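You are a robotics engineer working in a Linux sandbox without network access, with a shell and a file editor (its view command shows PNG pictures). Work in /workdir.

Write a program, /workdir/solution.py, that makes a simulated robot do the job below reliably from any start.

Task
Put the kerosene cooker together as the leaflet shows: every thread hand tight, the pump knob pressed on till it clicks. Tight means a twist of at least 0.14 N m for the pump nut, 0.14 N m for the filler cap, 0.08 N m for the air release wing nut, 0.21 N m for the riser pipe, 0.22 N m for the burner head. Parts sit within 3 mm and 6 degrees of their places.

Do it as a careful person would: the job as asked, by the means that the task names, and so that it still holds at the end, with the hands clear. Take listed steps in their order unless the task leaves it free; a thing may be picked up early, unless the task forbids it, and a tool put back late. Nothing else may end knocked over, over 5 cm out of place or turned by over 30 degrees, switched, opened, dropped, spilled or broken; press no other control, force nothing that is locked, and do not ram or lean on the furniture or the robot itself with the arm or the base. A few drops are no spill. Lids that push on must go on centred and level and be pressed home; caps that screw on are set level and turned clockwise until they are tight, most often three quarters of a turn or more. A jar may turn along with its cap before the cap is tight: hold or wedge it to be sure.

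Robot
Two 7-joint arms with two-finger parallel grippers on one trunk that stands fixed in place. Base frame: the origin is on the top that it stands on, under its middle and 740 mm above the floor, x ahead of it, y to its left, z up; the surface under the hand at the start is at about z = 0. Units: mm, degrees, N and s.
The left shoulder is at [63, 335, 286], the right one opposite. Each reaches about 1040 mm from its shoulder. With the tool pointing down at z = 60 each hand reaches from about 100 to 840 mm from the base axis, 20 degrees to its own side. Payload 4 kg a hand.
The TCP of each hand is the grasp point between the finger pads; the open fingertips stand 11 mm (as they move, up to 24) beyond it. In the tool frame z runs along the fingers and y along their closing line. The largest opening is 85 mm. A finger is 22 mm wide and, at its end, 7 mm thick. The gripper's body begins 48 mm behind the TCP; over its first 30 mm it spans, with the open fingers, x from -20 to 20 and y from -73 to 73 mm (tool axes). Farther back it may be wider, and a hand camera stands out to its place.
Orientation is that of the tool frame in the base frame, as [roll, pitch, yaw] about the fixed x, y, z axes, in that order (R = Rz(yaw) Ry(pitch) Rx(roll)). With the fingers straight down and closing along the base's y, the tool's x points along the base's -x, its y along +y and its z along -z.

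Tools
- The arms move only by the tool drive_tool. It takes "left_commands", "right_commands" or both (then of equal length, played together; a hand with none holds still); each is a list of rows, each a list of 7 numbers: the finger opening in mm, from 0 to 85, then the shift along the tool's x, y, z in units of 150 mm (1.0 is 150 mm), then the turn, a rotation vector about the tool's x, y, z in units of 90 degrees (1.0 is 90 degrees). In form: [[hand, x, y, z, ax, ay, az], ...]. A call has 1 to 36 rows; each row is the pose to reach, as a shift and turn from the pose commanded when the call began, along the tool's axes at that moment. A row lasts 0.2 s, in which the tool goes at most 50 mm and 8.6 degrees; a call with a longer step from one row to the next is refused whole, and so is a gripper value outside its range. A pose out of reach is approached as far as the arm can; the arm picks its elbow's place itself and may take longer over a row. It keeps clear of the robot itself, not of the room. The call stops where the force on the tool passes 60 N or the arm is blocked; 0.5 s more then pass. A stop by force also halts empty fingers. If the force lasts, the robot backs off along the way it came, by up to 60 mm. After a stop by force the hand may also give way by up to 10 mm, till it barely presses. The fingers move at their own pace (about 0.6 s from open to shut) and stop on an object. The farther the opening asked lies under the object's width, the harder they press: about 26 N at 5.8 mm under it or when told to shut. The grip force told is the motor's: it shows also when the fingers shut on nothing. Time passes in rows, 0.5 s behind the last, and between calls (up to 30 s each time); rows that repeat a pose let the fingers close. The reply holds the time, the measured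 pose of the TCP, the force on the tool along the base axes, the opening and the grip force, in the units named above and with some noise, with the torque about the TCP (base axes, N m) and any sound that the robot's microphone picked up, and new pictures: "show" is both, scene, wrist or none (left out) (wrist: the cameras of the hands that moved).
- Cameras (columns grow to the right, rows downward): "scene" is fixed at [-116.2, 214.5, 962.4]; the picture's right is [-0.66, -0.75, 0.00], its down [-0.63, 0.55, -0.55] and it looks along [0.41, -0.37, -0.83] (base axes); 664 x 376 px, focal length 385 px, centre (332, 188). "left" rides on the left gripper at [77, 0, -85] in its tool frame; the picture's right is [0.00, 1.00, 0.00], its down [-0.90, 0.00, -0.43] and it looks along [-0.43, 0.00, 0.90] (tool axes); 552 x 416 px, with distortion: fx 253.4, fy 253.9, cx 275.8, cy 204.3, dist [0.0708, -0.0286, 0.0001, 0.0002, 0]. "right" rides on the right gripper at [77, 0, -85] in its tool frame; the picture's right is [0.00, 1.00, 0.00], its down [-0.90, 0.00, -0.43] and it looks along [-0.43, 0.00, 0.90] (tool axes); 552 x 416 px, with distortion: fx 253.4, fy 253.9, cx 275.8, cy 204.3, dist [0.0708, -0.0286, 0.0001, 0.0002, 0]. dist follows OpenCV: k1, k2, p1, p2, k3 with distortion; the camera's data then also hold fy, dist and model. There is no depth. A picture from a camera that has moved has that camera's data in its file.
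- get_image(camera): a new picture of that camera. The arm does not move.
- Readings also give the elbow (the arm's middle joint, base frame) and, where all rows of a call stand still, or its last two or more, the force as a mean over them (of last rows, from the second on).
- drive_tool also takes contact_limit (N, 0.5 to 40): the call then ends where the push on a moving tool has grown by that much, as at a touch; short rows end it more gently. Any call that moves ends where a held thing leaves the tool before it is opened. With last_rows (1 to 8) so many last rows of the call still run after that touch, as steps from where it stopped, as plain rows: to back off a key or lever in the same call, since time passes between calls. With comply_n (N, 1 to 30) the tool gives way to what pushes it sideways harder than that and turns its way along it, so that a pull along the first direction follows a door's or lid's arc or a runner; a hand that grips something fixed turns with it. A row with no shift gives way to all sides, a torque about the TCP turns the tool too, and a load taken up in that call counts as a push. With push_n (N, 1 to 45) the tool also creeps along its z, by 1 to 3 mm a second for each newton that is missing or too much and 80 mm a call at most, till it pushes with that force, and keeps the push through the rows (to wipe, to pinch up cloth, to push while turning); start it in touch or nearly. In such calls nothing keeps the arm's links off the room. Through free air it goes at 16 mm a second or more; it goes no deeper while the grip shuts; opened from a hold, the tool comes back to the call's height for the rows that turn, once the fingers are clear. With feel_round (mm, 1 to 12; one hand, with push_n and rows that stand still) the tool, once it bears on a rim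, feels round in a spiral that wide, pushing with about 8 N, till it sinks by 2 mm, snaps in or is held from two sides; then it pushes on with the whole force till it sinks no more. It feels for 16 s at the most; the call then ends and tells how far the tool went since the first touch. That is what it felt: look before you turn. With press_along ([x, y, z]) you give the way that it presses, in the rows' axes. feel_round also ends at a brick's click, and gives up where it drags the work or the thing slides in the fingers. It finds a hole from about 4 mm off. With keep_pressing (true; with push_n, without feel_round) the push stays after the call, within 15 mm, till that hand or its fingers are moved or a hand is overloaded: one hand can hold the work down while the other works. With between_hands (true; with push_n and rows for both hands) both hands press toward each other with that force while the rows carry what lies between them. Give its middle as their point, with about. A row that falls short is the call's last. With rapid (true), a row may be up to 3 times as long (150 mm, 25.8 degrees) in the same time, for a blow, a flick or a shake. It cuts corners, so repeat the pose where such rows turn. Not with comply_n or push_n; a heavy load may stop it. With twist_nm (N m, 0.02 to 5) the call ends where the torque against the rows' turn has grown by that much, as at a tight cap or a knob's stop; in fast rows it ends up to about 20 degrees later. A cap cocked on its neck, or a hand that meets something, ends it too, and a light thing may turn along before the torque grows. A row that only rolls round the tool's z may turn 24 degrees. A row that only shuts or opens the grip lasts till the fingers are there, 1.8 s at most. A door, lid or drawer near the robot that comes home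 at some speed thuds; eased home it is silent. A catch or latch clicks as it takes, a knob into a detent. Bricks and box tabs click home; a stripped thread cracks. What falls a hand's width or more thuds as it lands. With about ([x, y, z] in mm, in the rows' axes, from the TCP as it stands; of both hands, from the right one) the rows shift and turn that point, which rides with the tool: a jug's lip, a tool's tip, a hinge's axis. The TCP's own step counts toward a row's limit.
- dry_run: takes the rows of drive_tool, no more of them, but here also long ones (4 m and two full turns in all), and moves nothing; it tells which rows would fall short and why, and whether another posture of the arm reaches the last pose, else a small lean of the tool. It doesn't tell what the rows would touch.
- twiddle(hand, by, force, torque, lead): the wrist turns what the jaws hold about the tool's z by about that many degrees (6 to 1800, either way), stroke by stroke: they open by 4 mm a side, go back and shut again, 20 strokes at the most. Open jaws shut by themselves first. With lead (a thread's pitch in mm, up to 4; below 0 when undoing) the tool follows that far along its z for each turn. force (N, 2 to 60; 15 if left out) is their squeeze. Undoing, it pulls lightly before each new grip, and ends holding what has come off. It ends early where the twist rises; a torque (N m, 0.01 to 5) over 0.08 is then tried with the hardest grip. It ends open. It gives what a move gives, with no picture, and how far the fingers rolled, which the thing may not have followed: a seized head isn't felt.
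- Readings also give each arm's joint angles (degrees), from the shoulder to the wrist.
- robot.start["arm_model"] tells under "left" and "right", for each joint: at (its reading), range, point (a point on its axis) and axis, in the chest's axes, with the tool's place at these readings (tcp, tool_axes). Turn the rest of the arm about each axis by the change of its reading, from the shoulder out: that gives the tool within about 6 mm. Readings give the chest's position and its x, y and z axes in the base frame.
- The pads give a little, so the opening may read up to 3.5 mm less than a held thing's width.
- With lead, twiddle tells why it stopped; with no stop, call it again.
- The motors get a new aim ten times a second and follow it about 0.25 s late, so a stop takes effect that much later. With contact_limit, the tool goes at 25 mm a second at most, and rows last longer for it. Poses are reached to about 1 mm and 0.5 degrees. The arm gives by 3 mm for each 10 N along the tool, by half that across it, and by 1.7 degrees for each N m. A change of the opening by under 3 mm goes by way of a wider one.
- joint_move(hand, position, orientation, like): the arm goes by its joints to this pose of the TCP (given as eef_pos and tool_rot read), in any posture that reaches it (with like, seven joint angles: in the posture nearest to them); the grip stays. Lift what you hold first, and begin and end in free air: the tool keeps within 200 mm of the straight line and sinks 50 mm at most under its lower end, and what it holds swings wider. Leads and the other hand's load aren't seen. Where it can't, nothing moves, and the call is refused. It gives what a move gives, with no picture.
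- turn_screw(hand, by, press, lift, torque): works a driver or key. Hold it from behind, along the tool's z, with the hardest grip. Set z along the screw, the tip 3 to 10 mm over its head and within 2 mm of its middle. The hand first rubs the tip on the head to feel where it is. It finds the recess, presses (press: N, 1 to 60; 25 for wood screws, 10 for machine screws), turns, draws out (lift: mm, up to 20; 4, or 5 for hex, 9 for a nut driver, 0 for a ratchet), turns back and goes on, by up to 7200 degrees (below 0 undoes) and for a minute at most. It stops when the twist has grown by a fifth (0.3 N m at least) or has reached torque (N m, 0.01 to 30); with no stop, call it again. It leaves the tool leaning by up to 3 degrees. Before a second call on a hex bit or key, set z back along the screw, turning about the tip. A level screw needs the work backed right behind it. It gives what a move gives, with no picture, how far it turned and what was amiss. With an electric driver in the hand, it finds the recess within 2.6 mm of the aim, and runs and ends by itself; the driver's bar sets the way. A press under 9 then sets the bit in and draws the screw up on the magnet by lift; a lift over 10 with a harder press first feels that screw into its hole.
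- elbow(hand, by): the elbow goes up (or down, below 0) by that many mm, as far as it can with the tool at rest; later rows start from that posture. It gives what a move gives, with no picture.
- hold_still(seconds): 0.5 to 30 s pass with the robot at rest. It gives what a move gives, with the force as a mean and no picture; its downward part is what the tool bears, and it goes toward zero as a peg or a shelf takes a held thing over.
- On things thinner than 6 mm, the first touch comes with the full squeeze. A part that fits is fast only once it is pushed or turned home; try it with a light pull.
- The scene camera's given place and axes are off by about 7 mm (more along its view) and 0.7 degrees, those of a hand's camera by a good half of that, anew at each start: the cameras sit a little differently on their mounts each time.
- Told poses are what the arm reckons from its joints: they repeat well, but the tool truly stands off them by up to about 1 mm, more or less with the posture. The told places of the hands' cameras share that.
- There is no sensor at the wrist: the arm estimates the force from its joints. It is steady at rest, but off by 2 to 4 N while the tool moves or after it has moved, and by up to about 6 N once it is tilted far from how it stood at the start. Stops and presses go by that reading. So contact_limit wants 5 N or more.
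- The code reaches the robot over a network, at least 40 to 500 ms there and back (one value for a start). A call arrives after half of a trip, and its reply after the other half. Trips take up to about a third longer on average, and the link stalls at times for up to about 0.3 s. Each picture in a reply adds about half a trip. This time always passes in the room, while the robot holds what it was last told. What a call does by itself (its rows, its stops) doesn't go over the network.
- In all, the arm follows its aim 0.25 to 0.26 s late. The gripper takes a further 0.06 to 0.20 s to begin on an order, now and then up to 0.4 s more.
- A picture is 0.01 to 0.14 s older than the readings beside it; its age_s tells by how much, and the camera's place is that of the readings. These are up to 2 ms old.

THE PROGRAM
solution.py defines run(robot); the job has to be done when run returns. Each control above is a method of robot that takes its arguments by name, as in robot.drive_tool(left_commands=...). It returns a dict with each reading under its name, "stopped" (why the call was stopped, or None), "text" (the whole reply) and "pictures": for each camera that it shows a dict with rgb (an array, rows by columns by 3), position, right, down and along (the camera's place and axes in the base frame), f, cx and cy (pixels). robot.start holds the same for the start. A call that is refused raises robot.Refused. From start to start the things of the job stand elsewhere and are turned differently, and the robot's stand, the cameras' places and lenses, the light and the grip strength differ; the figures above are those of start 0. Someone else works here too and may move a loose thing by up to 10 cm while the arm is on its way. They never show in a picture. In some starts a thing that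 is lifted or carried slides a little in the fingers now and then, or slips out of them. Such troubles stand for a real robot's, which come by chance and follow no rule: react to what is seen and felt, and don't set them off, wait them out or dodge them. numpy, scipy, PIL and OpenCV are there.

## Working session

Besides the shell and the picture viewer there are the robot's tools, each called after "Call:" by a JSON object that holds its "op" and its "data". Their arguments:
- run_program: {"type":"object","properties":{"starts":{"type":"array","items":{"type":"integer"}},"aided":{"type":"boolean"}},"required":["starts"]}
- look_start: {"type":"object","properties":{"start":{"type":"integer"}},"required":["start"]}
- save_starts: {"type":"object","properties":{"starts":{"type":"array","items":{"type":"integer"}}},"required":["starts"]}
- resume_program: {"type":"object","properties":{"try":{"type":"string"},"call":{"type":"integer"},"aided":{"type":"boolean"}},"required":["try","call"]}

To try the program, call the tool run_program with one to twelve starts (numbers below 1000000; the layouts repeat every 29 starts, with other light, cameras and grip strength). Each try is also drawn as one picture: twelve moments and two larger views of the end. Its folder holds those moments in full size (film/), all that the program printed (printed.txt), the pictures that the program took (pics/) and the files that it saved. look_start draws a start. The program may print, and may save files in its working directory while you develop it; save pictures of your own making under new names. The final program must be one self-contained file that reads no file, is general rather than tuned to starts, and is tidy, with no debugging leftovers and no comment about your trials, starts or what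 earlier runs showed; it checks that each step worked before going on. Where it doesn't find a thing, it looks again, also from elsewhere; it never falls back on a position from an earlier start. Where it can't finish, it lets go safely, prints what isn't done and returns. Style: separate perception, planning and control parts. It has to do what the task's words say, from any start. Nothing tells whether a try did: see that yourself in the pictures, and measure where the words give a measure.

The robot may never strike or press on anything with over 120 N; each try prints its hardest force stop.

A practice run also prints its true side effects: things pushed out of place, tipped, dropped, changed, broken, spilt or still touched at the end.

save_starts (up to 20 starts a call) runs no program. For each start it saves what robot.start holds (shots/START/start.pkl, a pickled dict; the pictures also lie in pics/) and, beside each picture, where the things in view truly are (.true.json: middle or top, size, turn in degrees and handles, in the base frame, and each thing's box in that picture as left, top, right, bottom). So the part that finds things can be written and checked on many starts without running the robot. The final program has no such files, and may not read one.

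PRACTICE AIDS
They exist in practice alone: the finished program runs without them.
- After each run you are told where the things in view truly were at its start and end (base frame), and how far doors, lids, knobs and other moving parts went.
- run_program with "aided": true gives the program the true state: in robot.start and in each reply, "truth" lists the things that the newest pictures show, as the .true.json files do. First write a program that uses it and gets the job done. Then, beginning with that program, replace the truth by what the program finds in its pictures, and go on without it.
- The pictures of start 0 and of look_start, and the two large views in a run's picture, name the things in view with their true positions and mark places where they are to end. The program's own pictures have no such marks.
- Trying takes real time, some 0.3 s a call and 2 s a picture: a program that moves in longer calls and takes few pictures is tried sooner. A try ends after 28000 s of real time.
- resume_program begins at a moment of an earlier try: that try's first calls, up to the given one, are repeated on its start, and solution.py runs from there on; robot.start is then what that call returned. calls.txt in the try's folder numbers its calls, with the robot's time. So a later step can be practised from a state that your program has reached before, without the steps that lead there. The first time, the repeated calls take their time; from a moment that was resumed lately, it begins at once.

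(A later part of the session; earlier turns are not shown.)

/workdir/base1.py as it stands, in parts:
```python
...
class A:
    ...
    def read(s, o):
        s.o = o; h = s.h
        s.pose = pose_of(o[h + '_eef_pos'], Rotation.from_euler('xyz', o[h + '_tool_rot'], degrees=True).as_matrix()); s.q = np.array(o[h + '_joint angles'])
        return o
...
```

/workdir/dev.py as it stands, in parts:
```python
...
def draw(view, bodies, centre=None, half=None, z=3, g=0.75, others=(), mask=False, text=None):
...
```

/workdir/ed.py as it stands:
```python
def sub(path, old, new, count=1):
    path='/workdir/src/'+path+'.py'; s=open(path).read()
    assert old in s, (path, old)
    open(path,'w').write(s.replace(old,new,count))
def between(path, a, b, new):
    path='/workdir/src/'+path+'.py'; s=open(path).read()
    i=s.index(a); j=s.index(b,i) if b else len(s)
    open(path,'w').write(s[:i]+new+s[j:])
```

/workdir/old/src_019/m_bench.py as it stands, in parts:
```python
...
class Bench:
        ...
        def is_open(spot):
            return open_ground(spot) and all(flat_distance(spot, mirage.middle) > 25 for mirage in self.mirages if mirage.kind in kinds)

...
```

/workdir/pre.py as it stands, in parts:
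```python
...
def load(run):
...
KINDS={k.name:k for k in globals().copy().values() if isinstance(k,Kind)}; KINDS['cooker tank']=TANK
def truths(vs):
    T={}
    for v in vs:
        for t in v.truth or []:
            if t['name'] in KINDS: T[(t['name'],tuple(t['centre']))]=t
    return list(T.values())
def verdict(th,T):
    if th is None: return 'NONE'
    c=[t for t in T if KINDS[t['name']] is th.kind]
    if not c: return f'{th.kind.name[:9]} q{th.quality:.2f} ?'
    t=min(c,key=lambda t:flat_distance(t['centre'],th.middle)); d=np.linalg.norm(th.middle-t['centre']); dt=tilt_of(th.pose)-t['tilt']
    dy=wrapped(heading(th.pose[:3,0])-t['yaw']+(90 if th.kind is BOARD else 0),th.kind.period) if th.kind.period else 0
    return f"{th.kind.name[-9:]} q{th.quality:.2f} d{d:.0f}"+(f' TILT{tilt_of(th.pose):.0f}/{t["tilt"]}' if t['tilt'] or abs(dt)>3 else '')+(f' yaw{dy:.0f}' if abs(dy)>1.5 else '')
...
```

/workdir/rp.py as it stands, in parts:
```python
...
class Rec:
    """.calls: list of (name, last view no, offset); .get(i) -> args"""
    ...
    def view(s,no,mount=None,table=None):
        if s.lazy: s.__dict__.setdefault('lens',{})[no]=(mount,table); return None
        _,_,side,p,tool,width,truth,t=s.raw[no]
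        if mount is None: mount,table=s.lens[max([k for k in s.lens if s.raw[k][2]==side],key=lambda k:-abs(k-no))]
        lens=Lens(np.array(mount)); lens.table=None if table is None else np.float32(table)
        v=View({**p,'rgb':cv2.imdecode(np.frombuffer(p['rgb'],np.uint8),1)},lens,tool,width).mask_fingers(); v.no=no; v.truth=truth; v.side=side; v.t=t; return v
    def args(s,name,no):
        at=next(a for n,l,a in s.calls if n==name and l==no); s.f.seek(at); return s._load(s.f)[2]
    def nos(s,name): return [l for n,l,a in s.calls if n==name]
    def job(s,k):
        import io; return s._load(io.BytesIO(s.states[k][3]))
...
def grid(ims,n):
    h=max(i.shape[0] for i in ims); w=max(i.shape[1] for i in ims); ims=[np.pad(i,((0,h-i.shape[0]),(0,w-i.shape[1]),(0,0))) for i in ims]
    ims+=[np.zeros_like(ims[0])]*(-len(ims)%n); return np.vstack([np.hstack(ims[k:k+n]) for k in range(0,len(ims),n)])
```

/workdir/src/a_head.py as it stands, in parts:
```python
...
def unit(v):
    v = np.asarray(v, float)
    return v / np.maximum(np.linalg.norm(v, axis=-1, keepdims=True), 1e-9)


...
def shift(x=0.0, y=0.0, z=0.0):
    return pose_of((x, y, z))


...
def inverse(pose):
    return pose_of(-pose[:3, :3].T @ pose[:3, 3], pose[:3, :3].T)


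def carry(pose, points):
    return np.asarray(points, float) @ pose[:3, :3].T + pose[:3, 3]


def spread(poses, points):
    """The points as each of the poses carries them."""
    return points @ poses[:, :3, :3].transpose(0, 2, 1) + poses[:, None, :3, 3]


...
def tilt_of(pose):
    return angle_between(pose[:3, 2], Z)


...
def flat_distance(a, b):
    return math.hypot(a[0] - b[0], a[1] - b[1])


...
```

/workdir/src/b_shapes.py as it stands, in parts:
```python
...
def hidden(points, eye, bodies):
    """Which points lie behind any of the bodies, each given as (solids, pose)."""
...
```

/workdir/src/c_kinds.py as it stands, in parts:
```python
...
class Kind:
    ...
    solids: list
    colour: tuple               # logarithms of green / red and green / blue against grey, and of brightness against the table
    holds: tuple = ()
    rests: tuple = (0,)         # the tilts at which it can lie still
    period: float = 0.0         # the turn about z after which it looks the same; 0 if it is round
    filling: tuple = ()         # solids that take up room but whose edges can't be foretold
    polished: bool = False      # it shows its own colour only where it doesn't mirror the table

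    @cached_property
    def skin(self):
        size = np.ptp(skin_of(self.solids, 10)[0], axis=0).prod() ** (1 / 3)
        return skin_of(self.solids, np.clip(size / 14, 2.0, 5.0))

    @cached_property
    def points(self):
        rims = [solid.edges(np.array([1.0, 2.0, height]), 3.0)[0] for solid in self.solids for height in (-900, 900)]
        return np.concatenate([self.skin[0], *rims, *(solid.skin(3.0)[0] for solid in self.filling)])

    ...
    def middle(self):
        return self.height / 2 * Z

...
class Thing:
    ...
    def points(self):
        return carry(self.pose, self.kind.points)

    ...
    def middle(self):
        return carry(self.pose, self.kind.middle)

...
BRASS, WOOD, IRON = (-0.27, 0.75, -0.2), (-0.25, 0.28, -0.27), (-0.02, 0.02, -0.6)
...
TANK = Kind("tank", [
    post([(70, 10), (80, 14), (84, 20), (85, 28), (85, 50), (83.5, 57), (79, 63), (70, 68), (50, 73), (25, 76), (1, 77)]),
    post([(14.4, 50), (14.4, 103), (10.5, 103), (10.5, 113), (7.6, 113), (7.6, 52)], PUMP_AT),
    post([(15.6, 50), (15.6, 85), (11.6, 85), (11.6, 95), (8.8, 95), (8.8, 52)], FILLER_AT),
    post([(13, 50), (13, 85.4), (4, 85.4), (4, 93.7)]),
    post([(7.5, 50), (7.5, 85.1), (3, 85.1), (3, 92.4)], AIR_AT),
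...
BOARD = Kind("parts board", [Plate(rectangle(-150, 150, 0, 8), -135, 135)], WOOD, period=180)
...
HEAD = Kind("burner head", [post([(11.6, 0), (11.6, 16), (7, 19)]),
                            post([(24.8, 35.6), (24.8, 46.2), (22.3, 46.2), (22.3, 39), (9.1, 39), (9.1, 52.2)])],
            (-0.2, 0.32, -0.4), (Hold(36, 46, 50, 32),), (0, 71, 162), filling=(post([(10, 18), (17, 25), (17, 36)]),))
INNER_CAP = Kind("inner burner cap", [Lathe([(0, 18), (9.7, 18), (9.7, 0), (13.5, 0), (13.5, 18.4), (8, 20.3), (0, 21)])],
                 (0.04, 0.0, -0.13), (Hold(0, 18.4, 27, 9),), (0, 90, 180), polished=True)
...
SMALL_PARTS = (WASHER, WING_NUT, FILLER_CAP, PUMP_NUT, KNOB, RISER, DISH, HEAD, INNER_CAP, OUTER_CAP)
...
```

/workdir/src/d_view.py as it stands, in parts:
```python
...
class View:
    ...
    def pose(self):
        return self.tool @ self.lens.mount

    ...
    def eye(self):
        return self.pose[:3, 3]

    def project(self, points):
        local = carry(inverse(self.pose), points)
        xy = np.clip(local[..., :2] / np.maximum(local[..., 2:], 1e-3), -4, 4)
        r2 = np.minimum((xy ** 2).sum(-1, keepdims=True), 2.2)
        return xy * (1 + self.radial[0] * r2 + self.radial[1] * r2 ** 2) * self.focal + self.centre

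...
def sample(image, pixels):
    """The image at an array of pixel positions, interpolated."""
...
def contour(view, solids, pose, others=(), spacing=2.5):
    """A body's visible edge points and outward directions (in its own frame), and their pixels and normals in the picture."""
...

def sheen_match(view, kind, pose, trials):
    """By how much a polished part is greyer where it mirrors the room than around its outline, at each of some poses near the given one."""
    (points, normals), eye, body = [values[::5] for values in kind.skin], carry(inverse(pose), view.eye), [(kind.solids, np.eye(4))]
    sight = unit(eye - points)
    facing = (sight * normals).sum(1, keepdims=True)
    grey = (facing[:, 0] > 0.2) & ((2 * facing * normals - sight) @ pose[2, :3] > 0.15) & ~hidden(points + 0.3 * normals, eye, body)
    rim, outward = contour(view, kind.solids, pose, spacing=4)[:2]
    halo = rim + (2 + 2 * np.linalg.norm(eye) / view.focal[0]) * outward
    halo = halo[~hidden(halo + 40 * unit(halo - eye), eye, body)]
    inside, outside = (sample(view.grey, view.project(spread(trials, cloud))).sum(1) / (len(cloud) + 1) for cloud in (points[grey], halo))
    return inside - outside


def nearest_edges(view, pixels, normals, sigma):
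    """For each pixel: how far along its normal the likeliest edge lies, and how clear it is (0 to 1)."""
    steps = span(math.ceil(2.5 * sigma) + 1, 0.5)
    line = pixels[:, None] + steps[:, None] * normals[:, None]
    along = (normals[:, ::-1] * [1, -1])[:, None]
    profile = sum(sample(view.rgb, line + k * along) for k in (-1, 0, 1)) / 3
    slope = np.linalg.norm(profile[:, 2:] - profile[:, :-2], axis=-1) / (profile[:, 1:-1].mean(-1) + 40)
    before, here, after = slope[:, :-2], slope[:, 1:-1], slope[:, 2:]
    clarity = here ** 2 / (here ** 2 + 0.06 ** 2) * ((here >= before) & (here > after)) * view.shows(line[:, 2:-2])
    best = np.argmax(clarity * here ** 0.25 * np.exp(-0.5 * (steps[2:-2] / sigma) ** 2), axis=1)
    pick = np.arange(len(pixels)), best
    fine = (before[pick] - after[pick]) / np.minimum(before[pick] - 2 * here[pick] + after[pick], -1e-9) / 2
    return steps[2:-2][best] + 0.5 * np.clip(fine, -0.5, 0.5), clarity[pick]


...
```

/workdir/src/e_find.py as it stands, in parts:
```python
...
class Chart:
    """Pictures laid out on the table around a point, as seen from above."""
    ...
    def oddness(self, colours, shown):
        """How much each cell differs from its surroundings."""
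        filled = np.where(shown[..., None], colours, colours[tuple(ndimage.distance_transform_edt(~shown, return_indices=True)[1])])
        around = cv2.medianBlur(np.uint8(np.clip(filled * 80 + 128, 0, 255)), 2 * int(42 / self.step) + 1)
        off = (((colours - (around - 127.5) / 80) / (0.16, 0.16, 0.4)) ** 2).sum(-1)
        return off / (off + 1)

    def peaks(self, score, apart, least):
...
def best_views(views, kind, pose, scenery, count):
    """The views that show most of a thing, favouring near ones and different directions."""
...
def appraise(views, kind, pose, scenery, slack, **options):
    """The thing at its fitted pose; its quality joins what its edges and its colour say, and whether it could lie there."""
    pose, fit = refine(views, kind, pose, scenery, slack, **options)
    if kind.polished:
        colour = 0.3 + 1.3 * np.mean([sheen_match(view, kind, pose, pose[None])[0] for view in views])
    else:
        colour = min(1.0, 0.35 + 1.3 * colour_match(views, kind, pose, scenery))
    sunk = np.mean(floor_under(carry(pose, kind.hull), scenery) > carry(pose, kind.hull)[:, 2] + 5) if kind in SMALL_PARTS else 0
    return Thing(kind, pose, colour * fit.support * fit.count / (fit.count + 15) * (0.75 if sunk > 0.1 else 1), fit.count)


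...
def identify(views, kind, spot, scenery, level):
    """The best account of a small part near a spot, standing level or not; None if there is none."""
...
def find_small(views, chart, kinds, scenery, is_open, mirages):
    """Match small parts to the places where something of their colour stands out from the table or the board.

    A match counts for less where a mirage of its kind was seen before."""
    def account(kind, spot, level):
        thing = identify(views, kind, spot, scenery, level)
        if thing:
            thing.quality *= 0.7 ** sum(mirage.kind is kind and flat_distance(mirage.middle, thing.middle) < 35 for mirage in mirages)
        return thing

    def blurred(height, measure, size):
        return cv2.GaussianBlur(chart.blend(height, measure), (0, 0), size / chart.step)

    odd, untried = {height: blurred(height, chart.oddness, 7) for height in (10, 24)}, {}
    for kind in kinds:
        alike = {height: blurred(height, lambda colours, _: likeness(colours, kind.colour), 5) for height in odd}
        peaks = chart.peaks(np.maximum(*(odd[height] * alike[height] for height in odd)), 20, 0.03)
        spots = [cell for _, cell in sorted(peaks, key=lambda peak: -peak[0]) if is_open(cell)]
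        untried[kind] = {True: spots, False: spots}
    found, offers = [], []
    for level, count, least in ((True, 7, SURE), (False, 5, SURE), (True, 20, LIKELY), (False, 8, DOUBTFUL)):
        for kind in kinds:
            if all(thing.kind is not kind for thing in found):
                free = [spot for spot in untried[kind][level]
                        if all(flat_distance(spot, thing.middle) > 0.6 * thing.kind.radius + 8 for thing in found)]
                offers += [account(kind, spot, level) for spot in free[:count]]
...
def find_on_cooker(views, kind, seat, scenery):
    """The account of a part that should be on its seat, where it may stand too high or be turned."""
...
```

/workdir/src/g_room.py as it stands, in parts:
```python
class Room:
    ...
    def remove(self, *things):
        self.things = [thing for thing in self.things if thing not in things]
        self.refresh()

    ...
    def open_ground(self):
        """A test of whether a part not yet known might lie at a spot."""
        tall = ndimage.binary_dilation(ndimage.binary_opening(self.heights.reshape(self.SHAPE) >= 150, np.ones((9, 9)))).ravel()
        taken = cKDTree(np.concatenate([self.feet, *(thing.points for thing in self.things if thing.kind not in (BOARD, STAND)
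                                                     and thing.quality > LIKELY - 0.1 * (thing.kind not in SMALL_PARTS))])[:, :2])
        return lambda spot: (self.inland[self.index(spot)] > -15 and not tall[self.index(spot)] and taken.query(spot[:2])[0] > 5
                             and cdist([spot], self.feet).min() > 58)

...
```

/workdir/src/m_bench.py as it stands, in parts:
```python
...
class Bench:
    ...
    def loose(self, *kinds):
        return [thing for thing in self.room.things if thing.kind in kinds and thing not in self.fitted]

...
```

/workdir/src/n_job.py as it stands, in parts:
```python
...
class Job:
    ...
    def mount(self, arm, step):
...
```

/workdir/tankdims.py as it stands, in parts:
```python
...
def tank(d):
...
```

```bash
cd /workdir; cat > c2.py <<'E'
import pickle,glob,numpy as np,collections
np.set_printoptions(precision=2,suppress=True,linewidth=170)
rows=[r for f in sorted(glob.glob('c1_0*.pkl')) for r in pickle.load(open(f,'rb'))]
best={}
for r in rows:
    r['ok']=r['d']<3 and r['dt']<12; r['far']=r['d']>25
    if r['ok'] or r['far']:
        key=(r['run'],r['tag'],r['ok'],len(r['s']),0 if r['ok'] else tuple((r['mid'][:2]/30).round()))
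        if key not in best or r['edge']>best[key]['edge']: best[key]=r
rows=list(best.values()); T=[r for r in rows if r['ok']]; F=[r for r in rows if r['far']]; print(len(T),len(F))
for lying in (0,1):
    a=np.concatenate([i[up>0.3] for r in T if (r['tilt']>45)==lying for i,up,f,h,d in r['s']]); print('steel',np.percentile(a[:,:3],[10,25,50,75,90],axis=0).T)
def old(s):
    g=lambda c:np.maximum(np.exp(-.5*(np.linalg.norm(c[:,:2]-[.04,0],axis=1)/.1)**2),c[:,3]>235)
    return np.mean([g(i[up>.15]).sum()/((up>.15).sum()+1)-g(h).sum()/(len(h)+1) for i,up,f,h,d in s])
def mk(c0,sig,thr=.15):
    def f(s):
        g=lambda c:np.maximum(np.exp(-.5*(np.linalg.norm(c[:,:2]-c0,axis=1)/sig)**2),c[:,3]>235)
        return np.mean([g(i[up>thr]).sum()/((up>thr).sum()+1)-g(h).sum()/(len(h)+1) for i,up,f,h,d in s])
    return f
def differs(sc,sb,thr=.15,mode=0):
    # inside differs from the halo's median; the halo agrees with it
    def f(s):
        out=[]
        for i,up,fa,h,d in s:
            if len(h)<3 or (up>thr).sum()<2: continue
            m=np.median(h[:,:3],0); o=lambda c:(lambda x:x/(x+1))((((c[:,:3]-m)/(sc,sc,sb))**2).sum(1))
            ins=i[up>thr]; g=np.maximum(np.exp(-.5*(np.linalg.norm(ins[:,:2]-[0,.02],axis=1)/.13)**2),ins[:,3]>235)
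            out.append((o(ins)*g).mean()-o(h).mean()*(1 if mode==0 else .5))
        return np.mean(out) if out else 0
    return f
def report(name,f):
    t=np.array([f(r['s']) for r in T]); b=np.array([f(r['s']) for r in F]); et=np.array([r['edge'] for r in T]); eb=np.array([r['edge'] for r in F])
    ly=np.array([r['tilt']>45 for r in T]); res=[]
    for a in (0,.15,.3,.6,1,2):
        qt,qb=et*(a+t),eb*(a+b); res.append(((qt[:,None]<qb).mean()*100,(qt[ly,None]<qb).mean()*100,a,(qt<np.percentile(qb,98)).mean()*100))
    print(name,'true',np.percentile(t[~ly],[5,50]),'lying',np.percentile(t[ly],[5,50]),'false',np.percentile(b,[50,90,99]),'best err%%,lying,a,miss %s'%np.array(min(res)))
report('old',old)
for c0 in ([0,.02],[-.03,.02]):
    for sig in (.06,.08,.1): report(f'g{c0}{sig}',mk(c0,sig))
for sc in (.05,.08,.12):
    for sb in (.25,.5,5):
        for mode in (0,1): report(f'd{sc},{sb},{mode}',differs(sc,sb,mode=mode))
E
python c2.py
```

```text
118 533
steel [[-0.07 -0.02 -0.    0.02  0.04]
 [-0.08 -0.04 -0.02  0.01  0.04]
 [-0.41 -0.25 -0.08  0.16  0.46]]
steel [[-0.02 -0.01 -0.    0.02  0.03]
 [-0.1  -0.06 -0.03 -0.01  0.01]
 [-0.38 -0.29 -0.13  0.19  0.54]]
old true [0.5  0.66] lying [0.2  0.49] false [0.23 0.42 0.57] best err%,lying,a,miss [1.49 5.1  0.6  8.47]
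g[0, 0.02]0.06 true [0.48 0.59] lying [0.26 0.57] false [0.3  0.45 0.55] best err%,lying,a,miss [ 1.38  4.22  0.15 11.02]
g[0, 0.02]0.08 true [0.57 0.66] lying [0.27 0.6 ] false [0.32 0.48 0.58] best err%,lying,a,miss [1.15 3.97 0.3  6.78]
g[0, 0.02]0.1 true [0.55 0.71] lying [0.25 0.56] false [0.31 0.47 0.57] best err%,lying,a,miss [1.28 4.51 0.3  6.78]
g[-0.03, 0.02]0.06 true [0.42 0.58] lying [0.26 0.47] false [0.29 0.47 0.59] best err%,lying,a,miss [ 1.92  5.31  0.15 18.64]
g[-0.03, 0.02]0.08 true [0.49 0.67] lying [0.32 0.58] false [0.32 0.48 0.6 ] best err%,lying,a,miss [1.02 3.41 0.   9.32]
g[-0.03, 0.02]0.1 true [0.47 0.7 ] lying [0.32 0.59] false [0.33 0.47 0.58] best err%,lying,a,miss [0.96 3.39 0.15 6.78]
d0.05,0.25,0 true [0.24 0.34] lying [0.15 0.3 ] false [-0.06  0.22  0.4 ] best err%,lying,a,miss [1.27 2.2  0.6  9.32]
d0.05,0.25,1 true [0.52 0.58] lying [0.46 0.56] false [0.28 0.52 0.64] best err%,lying,a,miss [1.15 2.24 0.   9.32]
d0.05,0.5,0 true [0.32 0.43] lying [0.26 0.39] false [-0.06  0.25  0.44] best err%,lying,a,miss [0.91 1.17 0.3  7.63]
d0.05,0.5,1 true [0.56 0.62] lying [0.51 0.6 ] false [0.26 0.52 0.63] best err%,lying,a,miss [0.85 1.77 0.   6.78]
d0.05,5,0 true [0.37 0.54] lying [0.33 0.47] false [-0.06  0.25  0.46] best err%,lying,a,miss [0.56 0.65 0.15 4.24]
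d0.05,5,1 true [0.61 0.68] lying [0.56 0.64] false [0.25 0.53 0.64] best err%,lying,a,miss [0.64 1.48 0.   5.93]
d0.08,0.25,0 true [0.28 0.39] lying [0.12 0.28] false [-0.03  0.24  0.42] best err%,lying,a,miss [1.43 2.71 0.6  9.32]
d0.08,0.25,1 true [0.5  0.59] lying [0.41 0.52] false [0.26 0.5  0.63] best err%,lying,a,miss [1.28 2.73 0.   8.47]
d0.08,0.5,0 true [0.38 0.48] lying [0.24 0.39] false [-0.03  0.26  0.46] best err%,lying,a,miss [0.9  1.38 0.3  5.93]
d0.08,0.5,1 true [0.54 0.64] lying [0.45 0.56] false [0.23 0.5  0.62] best err%,lying,a,miss [0.83 1.93 0.   7.63]
d0.08,5,0 true [0.51 0.61] lying [0.35 0.49] false [-0.03  0.28  0.49] best err%,lying,a,miss [0.47 0.72 0.15 4.24]
d0.08,5,1 true [0.57 0.69] lying [0.5 0.6] false [0.21 0.5  0.63] best err%,lying,a,miss [0.57 1.56 0.   5.93]
d0.12,0.25,0 true [0.27 0.39] lying [0.06 0.23] false [-0.02  0.25  0.44] best err%,lying,a,miss [ 1.87  3.78  0.6  13.56]
d0.12,0.25,1 true [0.45 0.56] lying [0.34 0.45] false [0.25 0.48 0.62] best err%,lying,a,miss [ 1.78  4.3   0.15 15.25]
d0.12,0.5,0 true [0.35 0.48] lying [0.18 0.33] false [-0.02  0.26  0.44] best err%,lying,a,miss [1.17 2.56 0.6  7.63]
d0.12,0.5,1 true [0.46 0.59] lying [0.36 0.48] false [0.2  0.45 0.58] best err%,lying,a,miss [ 1.11  2.57  0.   11.02]
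d0.12,5,0 true [0.42 0.59] lying [0.31 0.43] false [-0.02  0.26  0.47] best err%,lying,a,miss [0.55 0.96 0.15 5.08]
d0.12,5,1 true [0.46 0.65] lying [0.4  0.51] false [0.16 0.43 0.57] best err%,lying,a,miss [0.63 1.74 0.   6.78]
```

```bash
cd /workdir; sed -i '/^report(.old/,$d' c2.py; cat > c3.py <<'E'
exec(open('c2.py').read())
def m2(sc=.08,thr=.15,gs=.13,w=1,wood=False,sb=None):
    def f(s):
        out=[]
        for i,up,fa,h,d in s:
            if len(h)<3 or (up>thr).sum()<2: out.append(0); continue
            m=np.median(h[:,:2],0); o=lambda c,m=m:(lambda x:x/(x+1))((((c[:,:2]-m)/sc)**2).sum(1))
            ins=i[up>thr]; g=np.maximum(np.exp(-.5*(np.linalg.norm(ins[:,:2]-[0,0],axis=1)/gs)**2),ins[:,3]>235)
            oh=o(h)
            if wood: oh=np.minimum(oh,o(h,np.array([-.25,.28]))+.1)
            out.append((o(ins)*g).mean()-w*oh.mean())
        return np.mean(out)
    return f
for k in [{},dict(thr=0),dict(thr=.3),dict(gs=.1),dict(gs=.18),dict(w=1.4),dict(wood=True),dict(sc=.065),dict(sc=.1)]: report(str(k),m2(**k))
f=m2()
for r in rows: r['c']=f(r['s']); r['nq']=r['edge']*min(1.25,0.3+1.5*r['c'])
for r in sorted(F,key=lambda r:-r['nq'])[:14]+sorted(T,key=lambda r:r['nq'])[:16]: print(r['run'],r['tag'],r['ok'],len(r['s']),'old %.2f new %.2f edge %.2f c %.2f n%d t%.0f'%(r['q'],r['nq'],r['edge'],r['c'],r['n'],r['tilt']),r['mid'].round())
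print(np.percentile([r['nq'] for r in T],[5,25,50,75,95]),np.percentile([r['q'] for r in T],[5,25,50,75,95]))
E
python c3.py
```

```text
118 533
steel [[-0.07 -0.02 -0.    0.02  0.04]
 [-0.08 -0.04 -0.02  0.01  0.04]
 [-0.41 -0.25 -0.08  0.16  0.46]]
steel [[-0.02 -0.01 -0.    0.02  0.03]
 [-0.1  -0.06 -0.03 -0.01  0.01]
 [-0.38 -0.29 -0.13  0.19  0.54]]
{} true [0.54 0.63] lying [0.38 0.51] false [-0.04  0.28  0.51] best err%,lying,a,miss [0.47 0.7  0.15 4.24]
{'thr': 0} true [0.54 0.63] lying [0.35 0.51] false [-0.04  0.28  0.51] best err%,lying,a,miss [0.61 0.78 0.15 5.93]
{'thr': 0.3} true [0.54 0.65] lying [0.39 0.52] false [-0.04  0.28  0.54] best err%,lying,a,miss [0.38 0.63 0.15 2.54]
{'gs': 0.1} true [0.49 0.58] lying [0.34 0.47] false [-0.08  0.25  0.48] best err%,lying,a,miss [0.49 0.82 0.3  5.08]
{'gs': 0.18} true [0.57 0.68] lying [0.41 0.55] false [-0.01  0.3   0.56] best err%,lying,a,miss [0.43 0.72 0.15 3.39]
{'w': 1.4} true [0.41 0.57] lying [0.24 0.43] false [-0.23  0.12  0.42] best err%,lying,a,miss [0.51 0.85 0.6  5.08]
{'wood': True} true [0.55 0.64] lying [0.4  0.56] false [-0.03  0.28  0.51] best err%,lying,a,miss [0.26 0.4  0.   2.54]
{'sc': 0.065} true [0.48 0.61] lying [0.38 0.52] false [-0.05  0.28  0.51] best err%,lying,a,miss [0.46 0.61 0.15 4.24]
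{'sc': 0.1} true [0.5  0.63] lying [0.36 0.48] false [-0.03  0.27  0.51] best err%,lying,a,miss [0.49 0.99 0.3  5.93]
018_start3 far False 2 old 0.49 new 0.55 edge 0.44 c 0.64 n60 t89 [503. 352.  14.]
020_start7 near120 False 1 old 0.17 new 0.54 edge 0.54 c 0.46 n86 t90 [ 544. -438.   14.]
019_start16 far False 4 old 0.41 new 0.46 edge 0.41 c 0.54 n128 t88 [501. 407.  14.]
019_start7 near91 False 1 old 0.14 new 0.46 edge 0.55 c 0.35 n111 t90 [ 558. -438.   13.]
020_start7 near94 False 1 old 0.36 new 0.46 edge 0.62 c 0.29 n114 t87 [453. 241.  14.]
020_start16 far False 4 old 0.37 new 0.43 edge 0.39 c 0.55 n126 t87 [501. 406.  13.]
019_start3 far False 3 old 0.38 new 0.42 edge 0.37 c 0.57 n86 t90 [503. 358.  13.]
019_start21 far False 3 old 0.36 new 0.42 edge 0.40 c 0.50 n105 t86 [ 996. -160.   14.]
020_start6 far False 3 old 0.39 new 0.41 edge 0.49 c 0.36 n147 t84 [ 778. -338.   14.]
020_start10 near104 False 1 old 0.40 new 0.38 edge 0.62 c 0.21 n114 t92 [454. 142.  13.]
020_start6 far False 4 old 0.39 new 0.38 edge 0.41 c 0.43 n122 t89 [500. 356.  13.]
020_start7 far False 4 old 0.37 new 0.38 edge 0.39 c 0.44 n149 t90 [449. 195.  13.]
020_start25 far False 4 old 0.35 new 0.37 edge 0.40 c 0.41 n137 t87 [500.  58.  14.]
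019_start7 near134 False 1 old 0.32 new 0.37 edge 0.43 c 0.37 n105 t87 [454. 211.  14.]
019_start3 near112 True 1 old 0.28 new 0.25 edge 0.28 c 0.39 n66 t90 [ 279. -580.   14.]
020_start16 far True 4 old 0.51 new 0.25 edge 0.50 c 0.14 n155 t26 [ 160. -291.   16.]
019_start16 far True 4 old 0.53 new 0.27 edge 0.49 c 0.16 n146 t26 [ 160. -292.   16.]
019_start7 near187 True 1 old 0.25 new 0.33 edge 0.26 c 0.76 n66 t84 [  30. -638.   14.]
020_start7 near137 True 2 old 0.22 new 0.34 edge 0.28 c 0.60 n162 t86 [  32. -639.   14.]
020_start7 near146 True 1 old 0.28 new 0.36 edge 0.29 c 0.77 n70 t85 [  31. -638.   13.]
020_start16 near72 True 1 old 0.53 new 0.37 edge 0.47 c 0.32 n69 t27 [ 159. -293.   15.]
020_start7 near136 True 1 old 0.31 new 0.39 edge 0.31 c 0.71 n70 t88 [  32. -641.   13.]
020_start17 near78 True 4 old 0.50 new 0.43 edge 0.57 c 0.31 n343 t90 [ 195. -153.   13.]
020_start16 near73 True 2 old 0.56 new 0.44 edge 0.52 c 0.36 n176 t27 [ 159. -293.   15.]
019_start25 near136 True 1 old 0.54 new 0.47 edge 0.41 c 0.56 n62 t0 [ 430. -775.   18.]
020_start17 near77 True 4 old 0.45 new 0.48 edge 0.56 c 0.37 n380 t83 [ 194. -152.   14.]
019_start25 near135 True 1 old 0.57 new 0.49 edge 0.44 c 0.54 n66 t0 [ 430. -775.   18.]
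020_start17 near28 True 3 old 0.40 new 0.50 edge 0.57 c 0.39 n315 t83 [ 194. -152.   15.]
020_start17 near80 True 1 old 0.41 new 0.50 edge 0.45 c 0.55 n63 t0 [510. -19.  10.]
019_start3 near116 True 4 old 0.39 new 0.51 edge 0.52 c 0.45 n322 t89 [ 278. -582.   14.]
[0.37 0.57 0.65 0.73 0.83] [0.31 0.49 0.58 0.71 0.81]
```

```bash
cd /workdir; cp -r src old/src_020b; python - <<'E'
from ed import *
between('d_view','    @cached_property\n    def grey(self):','    @cached_property\n    def flow','')
between('d_view','def sheen_match','def nearest_edges','''def contrast(colours, others, scale=0.08):
    """How clearly some colours differ from others, from 0 to 1."""
    off = (((colours - others) / scale) ** 2).sum(-1)
    return off / (off + 1)


def sheen_match(view, kind, pose, trials):
    """How well a polished part stands out from plain ground, grey where it mirrors the room, at each of some poses near the given one."""
    (points, normals), eye, body = [values[::5] for values in kind.skin], carry(inverse(pose), view.eye), [(kind.solids, np.eye(4))]
    sight = unit(eye - points)
    facing = (sight * normals).sum(1, keepdims=True)
    mirror = points[(facing[:, 0] > 0.2) & ((2 * facing * normals - sight) @ pose[2, :3] > 0.25) & ~hidden(points + 0.3 * normals, eye, body)]
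    rim, outward = contour(view, kind.solids, pose, spacing=4)[:2]
    halo = rim + (2 + 2 * np.linalg.norm(eye) / view.focal[0]) * outward
    halo = halo[~hidden(halo + 40 * unit(halo - eye), eye, body)]
    if min(len(mirror), len(halo)) < 2:
        return np.zeros(len(trials))
    inside, around = (sample(view.colour, view.project(spread(trials, cloud)))[..., :2] for cloud in (mirror, halo))
    ground, grey = np.median(around, axis=1, keepdims=True), np.exp(-0.5 * (np.linalg.norm(inside, axis=-1) / 0.16) ** 2)
    return (grey * contrast(inside, ground)).mean(1) - np.minimum(contrast(around, ground), contrast(around, WOOD[:2]) + 0.1).mean(1)


''')
sub('e_find','''        off = (((colours - (around - 127.5) / 80) / (0.16, 0.16, 0.4)) ** 2).sum(-1)
        return off / (off + 1)
''','''        return contrast(colours, (around - 127.5) / 80, (0.16, 0.16, 0.4))
''')
sub('e_find','colour = 0.3 + 1.3 * np.mean([sheen_match(view, kind, pose, pose[None])[0] for view in views])','colour = np.clip(0.2 + 1.35 * np.mean([sheen_match(view, kind, pose, pose[None])[0] for view in views]), 0.2, 1.15)')
sub('g_room','cdist([spot], self.feet).min() > 58','cdist([spot], self.feet).min() > 42')
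E
cat ed.py; cat > c4.py <<'E'
exec(open('rp.py').read())
import sys,glob
for f in sorted(glob.glob('runs/0[12]*/rec.pkl')):
    run=f.split('/')[1]
    if run<'018': continue
    R=Rec(run)
    for no in sorted(set(R.nos('find_on_cooker'))):
        vs,kind,seat,sc=R.args('find_on_cooker',no); vs=vs if isinstance(vs,(list,tuple)) else [vs]
        if kind is INNER_CAP or kind is HEAD:
            s=seat if kind is INNER_CAP else seat@shift(z=40)
            sc=sc if kind is INNER_CAP else sc+[Thing(HEAD,seat)]
            t=find_on_cooker(vs,INNER_CAP,s,sc); print(run,no,'present' if kind is INNER_CAP else 'absent ','q%.2f'%t.quality,t.edges,(t.pose-s)[:3,3],[sheen_match(v,INNER_CAP,t.pose,t.pose[None])[0].round(2) for v in vs])
E
python c4.py 2>&1 | sort -k3,4 | sed 's/np.float..//g'
```

```text
def sub(path, old, new, count=1):
    path='/workdir/src/'+path+'.py'; s=open(path).read()
    assert old in s, (path, old)
    open(path,'w').write(s.replace(old,new,count))
def between(path, a, b, new):
    path='/workdir/src/'+path+'.py'; s=open(path).read()
    i=s.index(a); j=s.index(b,i) if b else len(s)
    open(path,'w').write(s[:i]+new+s[j:])
019_start16 69 absent  q0.03 105 [-0.11 -0.24 -0.35] [(-0.19)]
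018_start0 65 absent  q0.04 98 [-0.2   0.08 -0.3 ] [(-0.31)]
019_start25 112 absent  q0.04 96 [-0.1  -0.17  0.07] [(-0.27)]
019_start3 108 absent  q0.04 102 [-0.12 -0.46 -0.21] [(-0.18)]
019_start4 90 absent  q0.04 102 [-0.2  -0.12 -0.25] [(-0.25)]
020_start16 71 absent  q0.04 104 [-0.11 -0.17 -0.27] [(-0.18)]
020_start25 73 absent  q0.04 96 [-0.14 -0.17  0.16] [(-0.25)]
018_start9 48 absent  q0.05 97 [ 0.06  0.07 -0.1 ] [(-0.39)]
019_start0 96 absent  q0.05 97 [ 0.11  0.35 -0.5 ] [(-0.23)]
019_start21 71 absent  q0.05 103 [-0.15  0.63 -0.5 ] [(-0.24)]
019_start7 66 absent  q0.05 95 [-0.07  0.38 -0.39] [(-0.35)]
019_start9 83 absent  q0.05 100 [-0.05  0.39 -0.4 ] [(-0.31)]
020_start10 69 absent  q0.05 97 [ 0.05 -0.17  0.35] [(-0.16)]
020_start17 76 absent  q0.05 97 [-0.02  0.14 -0.25] [(-0.18)]
020_start2 104 absent  q0.05 103 [ 0.29  0.66 -0.47] [(-0.24)]
020_start7 69 absent  q0.05 96 [-0.09  0.22 -0.38] [(-0.42)]
020_start12 94 absent  q0.06 94 [ 0.2  -0.28  0.36] [(-0.21)]
020_start8 78 absent  q0.06 98 [-0.45 -0.52 -0.61] [(-0.3)]
019_start25 140 present q0.48 88 [-0.21  0.54  0.62] [(0.53)]
019_start21 76 present q0.49 85 [-0.27 -0.55  0.76] [(0.44)]
020_start17 84 present q0.51 90 [-0.22  0.09  0.64] [(0.41)]
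020_start25 78 present q0.51 88 [-0.25  0.55  0.65] [(0.56)]
019_start0 101 present q0.60 94 [ 0.08 -0.04  0.24] [(0.54)]
020_start2 109 present q0.60 93 [-0.08  0.05  0.12] [(0.51)]
018_start0 70 present q0.61 94 [0.05 0.35 0.5 ] [(0.52)]
019_start4 132 present q0.61 91 [-0.27  0.02  0.1 ] [(0.54)]
020_start16 79 present q0.67 94 [-0.08 -0.7   0.35] [(0.73)]
019_start9 88 present q0.69 89 [-0.44  0.12  0.34] [(0.6)]
020_start7 156 present q0.69 87 [-0.56  0.09  0.46] [(0.57)]
019_start3 132 present q0.74 91 [ 0.15 -0.72  0.69] [(0.72)]
020_start12 99 present q0.75 85 [ 0.05 -0.24  0.48] [(0.63)]
020_start8 83 present q0.77 88 [-0.44  0.04  0.31] [(0.64)]
```

```bash
cd /workdir; cat > c5.py <<'E'
exec(open('rp.py').read())
import sys,glob
def survey_views(R):
    k=min(R.states,key=lambda k:R.states[k][2]); job=R.job(k); b=job.bench
    first=min([l for n,l,a in R.calls if n=='find_again'] or [30])
    return job,[R.view(n,b.arms[R.raw[n][2]=='right'].lens.mount.tolist(),b.arms[R.raw[n][2]=='right'].lens.table.tolist()) for n in range(first)]
if __name__=='__main__' and len(sys.argv)>1:
  for run in sys.argv[1:]:
    R=Rec(run); job,views=survey_views(R); b=job.bench; room=b.room
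    T=truths(views); room.remove(*b.loose(INNER_CAP))
    f=find_small(views,Chart(views,b.tank.middle,630),[INNER_CAP],room.things,room.open_ground(),[])
    print(run,[verdict(t,T) for t in f],flush=True)
E
(python c5.py 020_start7 020_start17 019_start3 020_start1 020_start2 020_start5 020_start6 020_start8 019_start9 019_start16 > c1a.log 2>&1 &) ; python c5.py 019_start7 018_start3 020_start10 020_start11 020_start12 020_start16 020_start25 019_start0 019_start21 019_start4 019_start25 019_start1 018_start18 018_start14 > c1b.log 2>&1; cat c1a.log c1b.log
```

```text
020_start7 ['urner cap q0.65 d0 TILT86/90']
020_start17 ['urner cap q0.49 d2 TILT88/90']
019_start3 ['urner cap q0.40 d962 TILT90/90']
020_start1 ['urner cap q0.46 d1']
020_start2 ['urner cap q0.48 d1']
020_start5 ['urner cap q0.55 d2']
020_start6 ['urner cap q0.64 d2']
020_start8 ['urner cap q0.66 d1']
019_start9 ['urner cap q0.57 d1']
019_start16 ['urner cap q0.43 d775 TILT89/27']
019_start7 ['urner cap q0.65 d1 TILT86/90']
018_start3 ['urner cap q0.49 d960 TILT89/90']
020_start10 ['urner cap q0.57 d2']
020_start11 ['urner cap q0.61 d1']
020_start12 ['urner cap q0.65 d1']
020_start16 ['urner cap q0.37 d778 TILT87/27']
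020_start25 ['urner cap q0.50 d1']
019_start0 ['urner cap q0.54 d1']
019_start21 ['urner cap q0.53 d1']
019_start4 ['urner cap q0.58 d2']
019_start25 ['urner cap q0.47 d2']
019_start1 ['urner cap q0.52 d1']
018_start18 ['urner cap q0.66 d1']
018_start14 ['urner cap q0.60 d1']
```

```bash
cd /workdir; cat > t2.py <<'E'
exec(open('c5.py').read().split("if __name__")[0])
ims=[]
for run,Ps in (('019_start3',[None,(503,358,13)]),('020_start16',[None,(501,406,13)])):
  R=Rec(run); job,views=survey_views(R); T=truths(views); sc=[x for x in job.bench.room.things if x.kind is not INNER_CAP]
  for P in Ps:
    P=np.array(P or [t for t in T if t['name']==INNER_CAP.name][0]['centre'],float)
    t=identify(views,INNER_CAP,P,sc,False); vs=best_views(views,INNER_CAP,t.pose,sc,4)
    print(run,P,t.quality,t.middle,tilt_of(t.pose),[sheen_match(v,INNER_CAP,t.pose,t.pose[None])[0].round(2) for v in vs])
    for v in vs: ims.append(draw(v,[t.body],P,35,4,text=f'{v.no} {v.side} {v.eye.round()}'))
    ims+=[ims[-1]*0]*(-len(ims)%4)
cv2.imwrite('t1.png',grid(ims,4))
E
python t2.py | sed 's/np.float..//g'
```

```text
019_start3 [ 277. -581.   13.] 0.43820965863688144 [ 277.43 -581.15   13.4 ] 94.86119782917858 [(0.55), (0.59), (0.47), (0.48)]
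019_start3 [503. 358.  13.] 0.3987956742860138 [503.09 354.04  13.43] 89.2170731793242 [(0.61), (0.53), (0.7)]
020_start16 [ 160. -293.   16.] 0.3313395585430999 [ 159.67 -291.49   16.24] 25.71390245222876 [(0.3), (0.19), (0.49), (0.41)]
020_start16 [501. 406.  13.] 0.37301031780946 [500.79 406.1   13.28] 87.08999324314239 [(0.5), (0.62), (0.58), (0.54)]
```

View /workdir/t1.png

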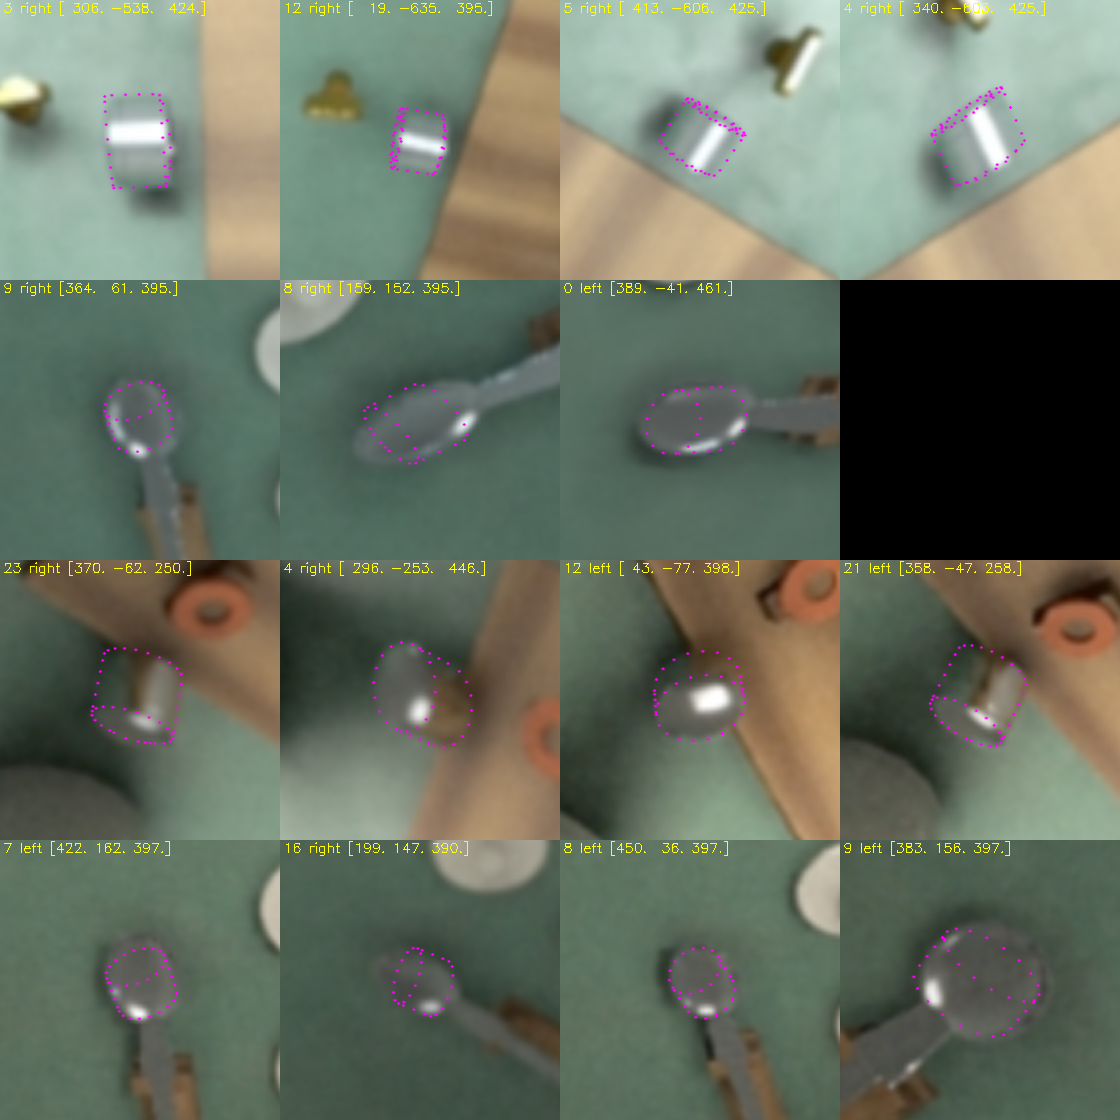

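```bash
cd /workdir; cat plib.py | head -40; cat > t2.py <<'E'
exec(open('pre.py').read())
import glob,json,collections
names=collections.Counter()
for k in range(29):
    T={}
    for f in glob.glob(f'shots/{k}/pics/*.true.json'):
        d=json.load(open(f))
        for t in (d if isinstance(d,list) else d.get('things',d)): T[(t['name'],tuple(t['centre']))]=t
    T=list(T.values()); b=[t for t in T if t['name']=='parts board']; tk=[t for t in T if 'tank' in t['name']]
    for t in T:
        if t['name'] not in KINDS: names[t['name']]+=1
    S=[t for t in T if KINDS.get(t['name']) in SMALL_PARTS]
    if b: print(k,len(S),'board',b[0]['centre'][:2],'tank',tk and tk[0]['centre'][:2],sorted(round(flat_distance(t['centre'],b[0]['centre'])) for t in S)[-3:], 'nearest foot',sorted((round(min(flat_distance(t['centre'],f) for f in ((60,330),(60,-330),(0,0)))),t['name'][-9:]) for t in S)[:2])
print(names)
E
python t2.py
```

```text
exec(open('pre.py').read())
def linkages(k):
    s=pickle.load(open(f'shots/{k}/start.pkl','rb'))
    return [Linkage(s['arm_model'][h],np.array(s['chest position'])) for h in('left','right')], s['pictures']['scene']['position']
def play(room,L,tank,things):
    pl=Planner(room,L); last=None; out=[]
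    for step in STEPS:
        t0=time.time(); c=[t for t in things if t.kind is step.kind]
        if not c: out.append(step.kind.name[-6:]+' -'); room.add(Thing(step.kind,tank.pose@step.place)); continue
        th=min(c,key=lambda t:flat_distance(t.middle,tank.middle)); things.remove(th); s=step.kind.name[-6:]; may=tilt_of(th.pose)+10
        for _ in range(4):
            p=pl.choose(th,step,tank.pose,may,last)
            if p is None: s+=' NONE'; break
            last=p.linkage; lean=tilt_of(p.grip.pose@turn(X,180))*np.sign(-p.grip.pose[0,2])
            s+=f" {'LR'[L.index(last)]}{p.cost:.1f}"+(f'^{lean:.0f}' if abs(lean)>1 else '')
            if p.spot is None:
                if step.thread: room.refresh(without=th); s+=' w%d'%pl.seating(last,p.grip,step,tank.pose)[2]
                break
            room.remove(th); th=Thing(th.kind,p.spot); room.add(th); may=tilt_of(p.spot)-45; s+=f'>({p.spot[0,3]:.0f},{p.spot[1,3]:.0f},t{tilt_of(p.spot):.0f})'
        room.remove(th); room.add(Thing(step.kind,tank.pose@step.place))
        if time.time()-t0>8: s+=' %.0fs'%(time.time()-t0)
        out.append(s)
    return ' | '.join(out)
def scene(k):
    r=f'016_start{k}'; al,_=load_cal(r); L,mast=linkages(k); room=Room([l.foot for l in L])
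    for v in al:
        if v.tag in('first','survey','tank'): room.carve(v)
    things=[Thing(KINDS[n],p,q) for n,p,q in pickle.load(open(f'runs/{r}/all.pkl','rb'))]; room.add(*things)
    return room,L,things
def tank_of(k):
    for f in sorted(glob.glob(f'shots/{k}/pics/*.true.json')):
        J=json.load(open(f)); T=J if isinstance(J,list) else J['things']
        for t in T:
            if t['name']=='cooker tank': return shift(*t['centre'][:2])@turn(Z,t['yaw'])
1 9 board [330.0, -425.0] tank [348.0, -130.0] [224, 243, 354] nearest foot [(157, 'iller cap'), (159, 're washer')]
Counter({'cooker leaflet': 3})
```

```bash
cd /workdir; ls runs | grep -c 016_; cat > t2.py <<'E'
exec(open('plib.py').read())
import os
for k in range(29):
    f=f'runs/016_start{k}/all.pkl'
    if not os.path.exists(f): continue
    T=[Thing(KINDS[n],p,q) for n,p,q in pickle.load(open(f,'rb'))]
    b=[t for t in T if t.kind is BOARD][0]; tk=[t for t in T if t.kind is TANK][0]; S=[t for t in T if t.kind in SMALL_PARTS]
    print(k,len(S),'board',b.middle[:2].round(),'tank',tk.middle[:2].round(),sorted(round(flat_distance(t.middle,b.middle)) for t in S)[-3:], 'nearest foot',sorted((round(min(flat_distance(t.middle,f) for f in ((60,330),(60,-330),(0,0)))),t.kind.name[-9:]) for t in S)[:3])
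E
python t2.py
```

```text
8
0 10 board [ 330. -425.] tank [ 322. -141.] [217, 228, 831] nearest foot [(160, 're washer'), (190, 'iser pipe'), (237, ' wing nut')]
2 10 board [ 322. -518.] tank [ 343. -280.] [215, 233, 350] nearest foot [(133, 'urner cap'), (147, 'rner head'), (181, 're washer')]
3 10 board [ 332. -424.] tank [ 151. -161.] [208, 212, 259] nearest foot [(159, 're washer'), (186, 'ming dish'), (275, 'pump knob')]
4 10 board [ 330. -325.] tank [403.  19.] [239, 278, 400] nearest foot [(179, 'iller cap'), (182, 're washer'), (216, 'pump nut')]
9 10 board [ 329. -425.] tank [ 414. -119.] [274, 275, 332] nearest foot [(123, 'iller cap'), (158, 're washer'), (216, ' wing nut')]
18 10 board [ 327. -728.] tank [ 276. -455.] [247, 315, 354] nearest foot [(174, 'iller cap'), (265, 'pump knob'), (348, 're washer')]
21 10 board [225.  21.] tank [480.  94.] [202, 272, 296] nearest foot [(111, 'pump nut'), (139, ' wing nut'), (178, 'pump knob')]
24 10 board [ 331. -125.] tank [338. 153.] [247, 249, 263] nearest foot [(126, 'urner cap'), (144, 'pump knob'), (216, 'iller cap')]
```

```bash
cd /workdir; python - <<'E'
from ed import *
sub('e_find','''    A match counts for less where a mirage of its kind was seen before."""
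    def account(kind, spot, level):
        thing = identify(views, kind, spot, scenery, level)
        if thing:
            thing.quality *= 0.7 ** sum(mirage.kind is kind and flat_distance(mirage.middle, thing.middle) < 35 for mirage in mirages)
        return thing
''','''    A match counts for less far from the parts board, and where a mirage of its kind was seen before."""
    def plausibility(kind, spot):
        astray = min((flat_distance(spot, thing.middle) for thing in scenery if thing.kind is BOARD), default=0)
        doubts = sum(mirage.kind is kind and flat_distance(mirage.middle, spot) < 35 for mirage in mirages)
        return 0.7 ** (doubts + np.clip((astray - 400) / 250, 0, 1))

    def account(kind, spot, level):
        thing = identify(views, kind, spot, scenery, level)
        if thing:
            thing.quality *= plausibility(kind, thing.middle)
        return thing
''')
sub('e_find','sorted(peaks, key=lambda peak: -peak[0]) if is_open(cell)]','sorted(peaks, key=lambda peak: -peak[0] * plausibility(kind, peak[1]) ** 2) if is_open(cell)]')
E
cat > t2.py <<'E'
exec(open('c5.py').read().split("if __name__")[0])
for run in ('019_start3','018_start3','020_start16','019_start16'):
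    R=Rec(run); job,views=survey_views(R); T=truths(views); b=job.bench; room=b.room; room.remove(*b.loose(INNER_CAP))
    P=np.array([t for t in T if t['name']==INNER_CAP.name][0]['centre'],float); _id=identify; n=[0]
    def identify(views,kind,spot,sc,level):
        t=_id(views,kind,spot,sc,level); n[0]+=1
        if flat_distance(spot,P)<30: print(run,n,spot-P,level,verdict(t,T))
        return t
    f=find_small(views,Chart(views,b.tank.middle,630),[INNER_CAP],room.things,room.open_ground(),[]); identify=_id
    print(run,[verdict(t,T) for t in f],room.open_ground()(P),flush=True)
E
python t2.py
```

```text
019_start3 [1] [  3.11   3.12 -13.  ] True urner cap q0.21 d3 TILT180/90
019_start3 [8] [  3.11   3.12 -13.  ] False urner cap q0.43 d1 TILT92/90
019_start3 ['urner cap q0.43 d1 TILT92/90'] True
018_start3 [1] [  5.84   0.33 -13.  ] True urner cap q0.21 d3 TILT0/90
018_start3 [8] [  5.84   0.33 -13.  ] False urner cap q0.43 d1 TILT86/90
018_start3 ['urner cap q0.43 d1 TILT86/90'] True
020_start16 [2] [ -4.     0.59 -16.  ] True urner cap q0.12 d6 TILT0/27
020_start16 [9] [ -4.     0.59 -16.  ] False urner cap q0.33 d1 TILT26/27
020_start16 ['urner cap q0.33 d1 TILT26/27'] True
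019_start16 [1] [ -1.1    0.58 -16.  ] True urner cap q0.12 d4 TILT0/27
019_start16 [8] [ -1.1    0.58 -16.  ] False urner cap q0.33 d1 TILT26/27
019_start16 ['urner cap q0.33 d1 TILT26/27'] True
```

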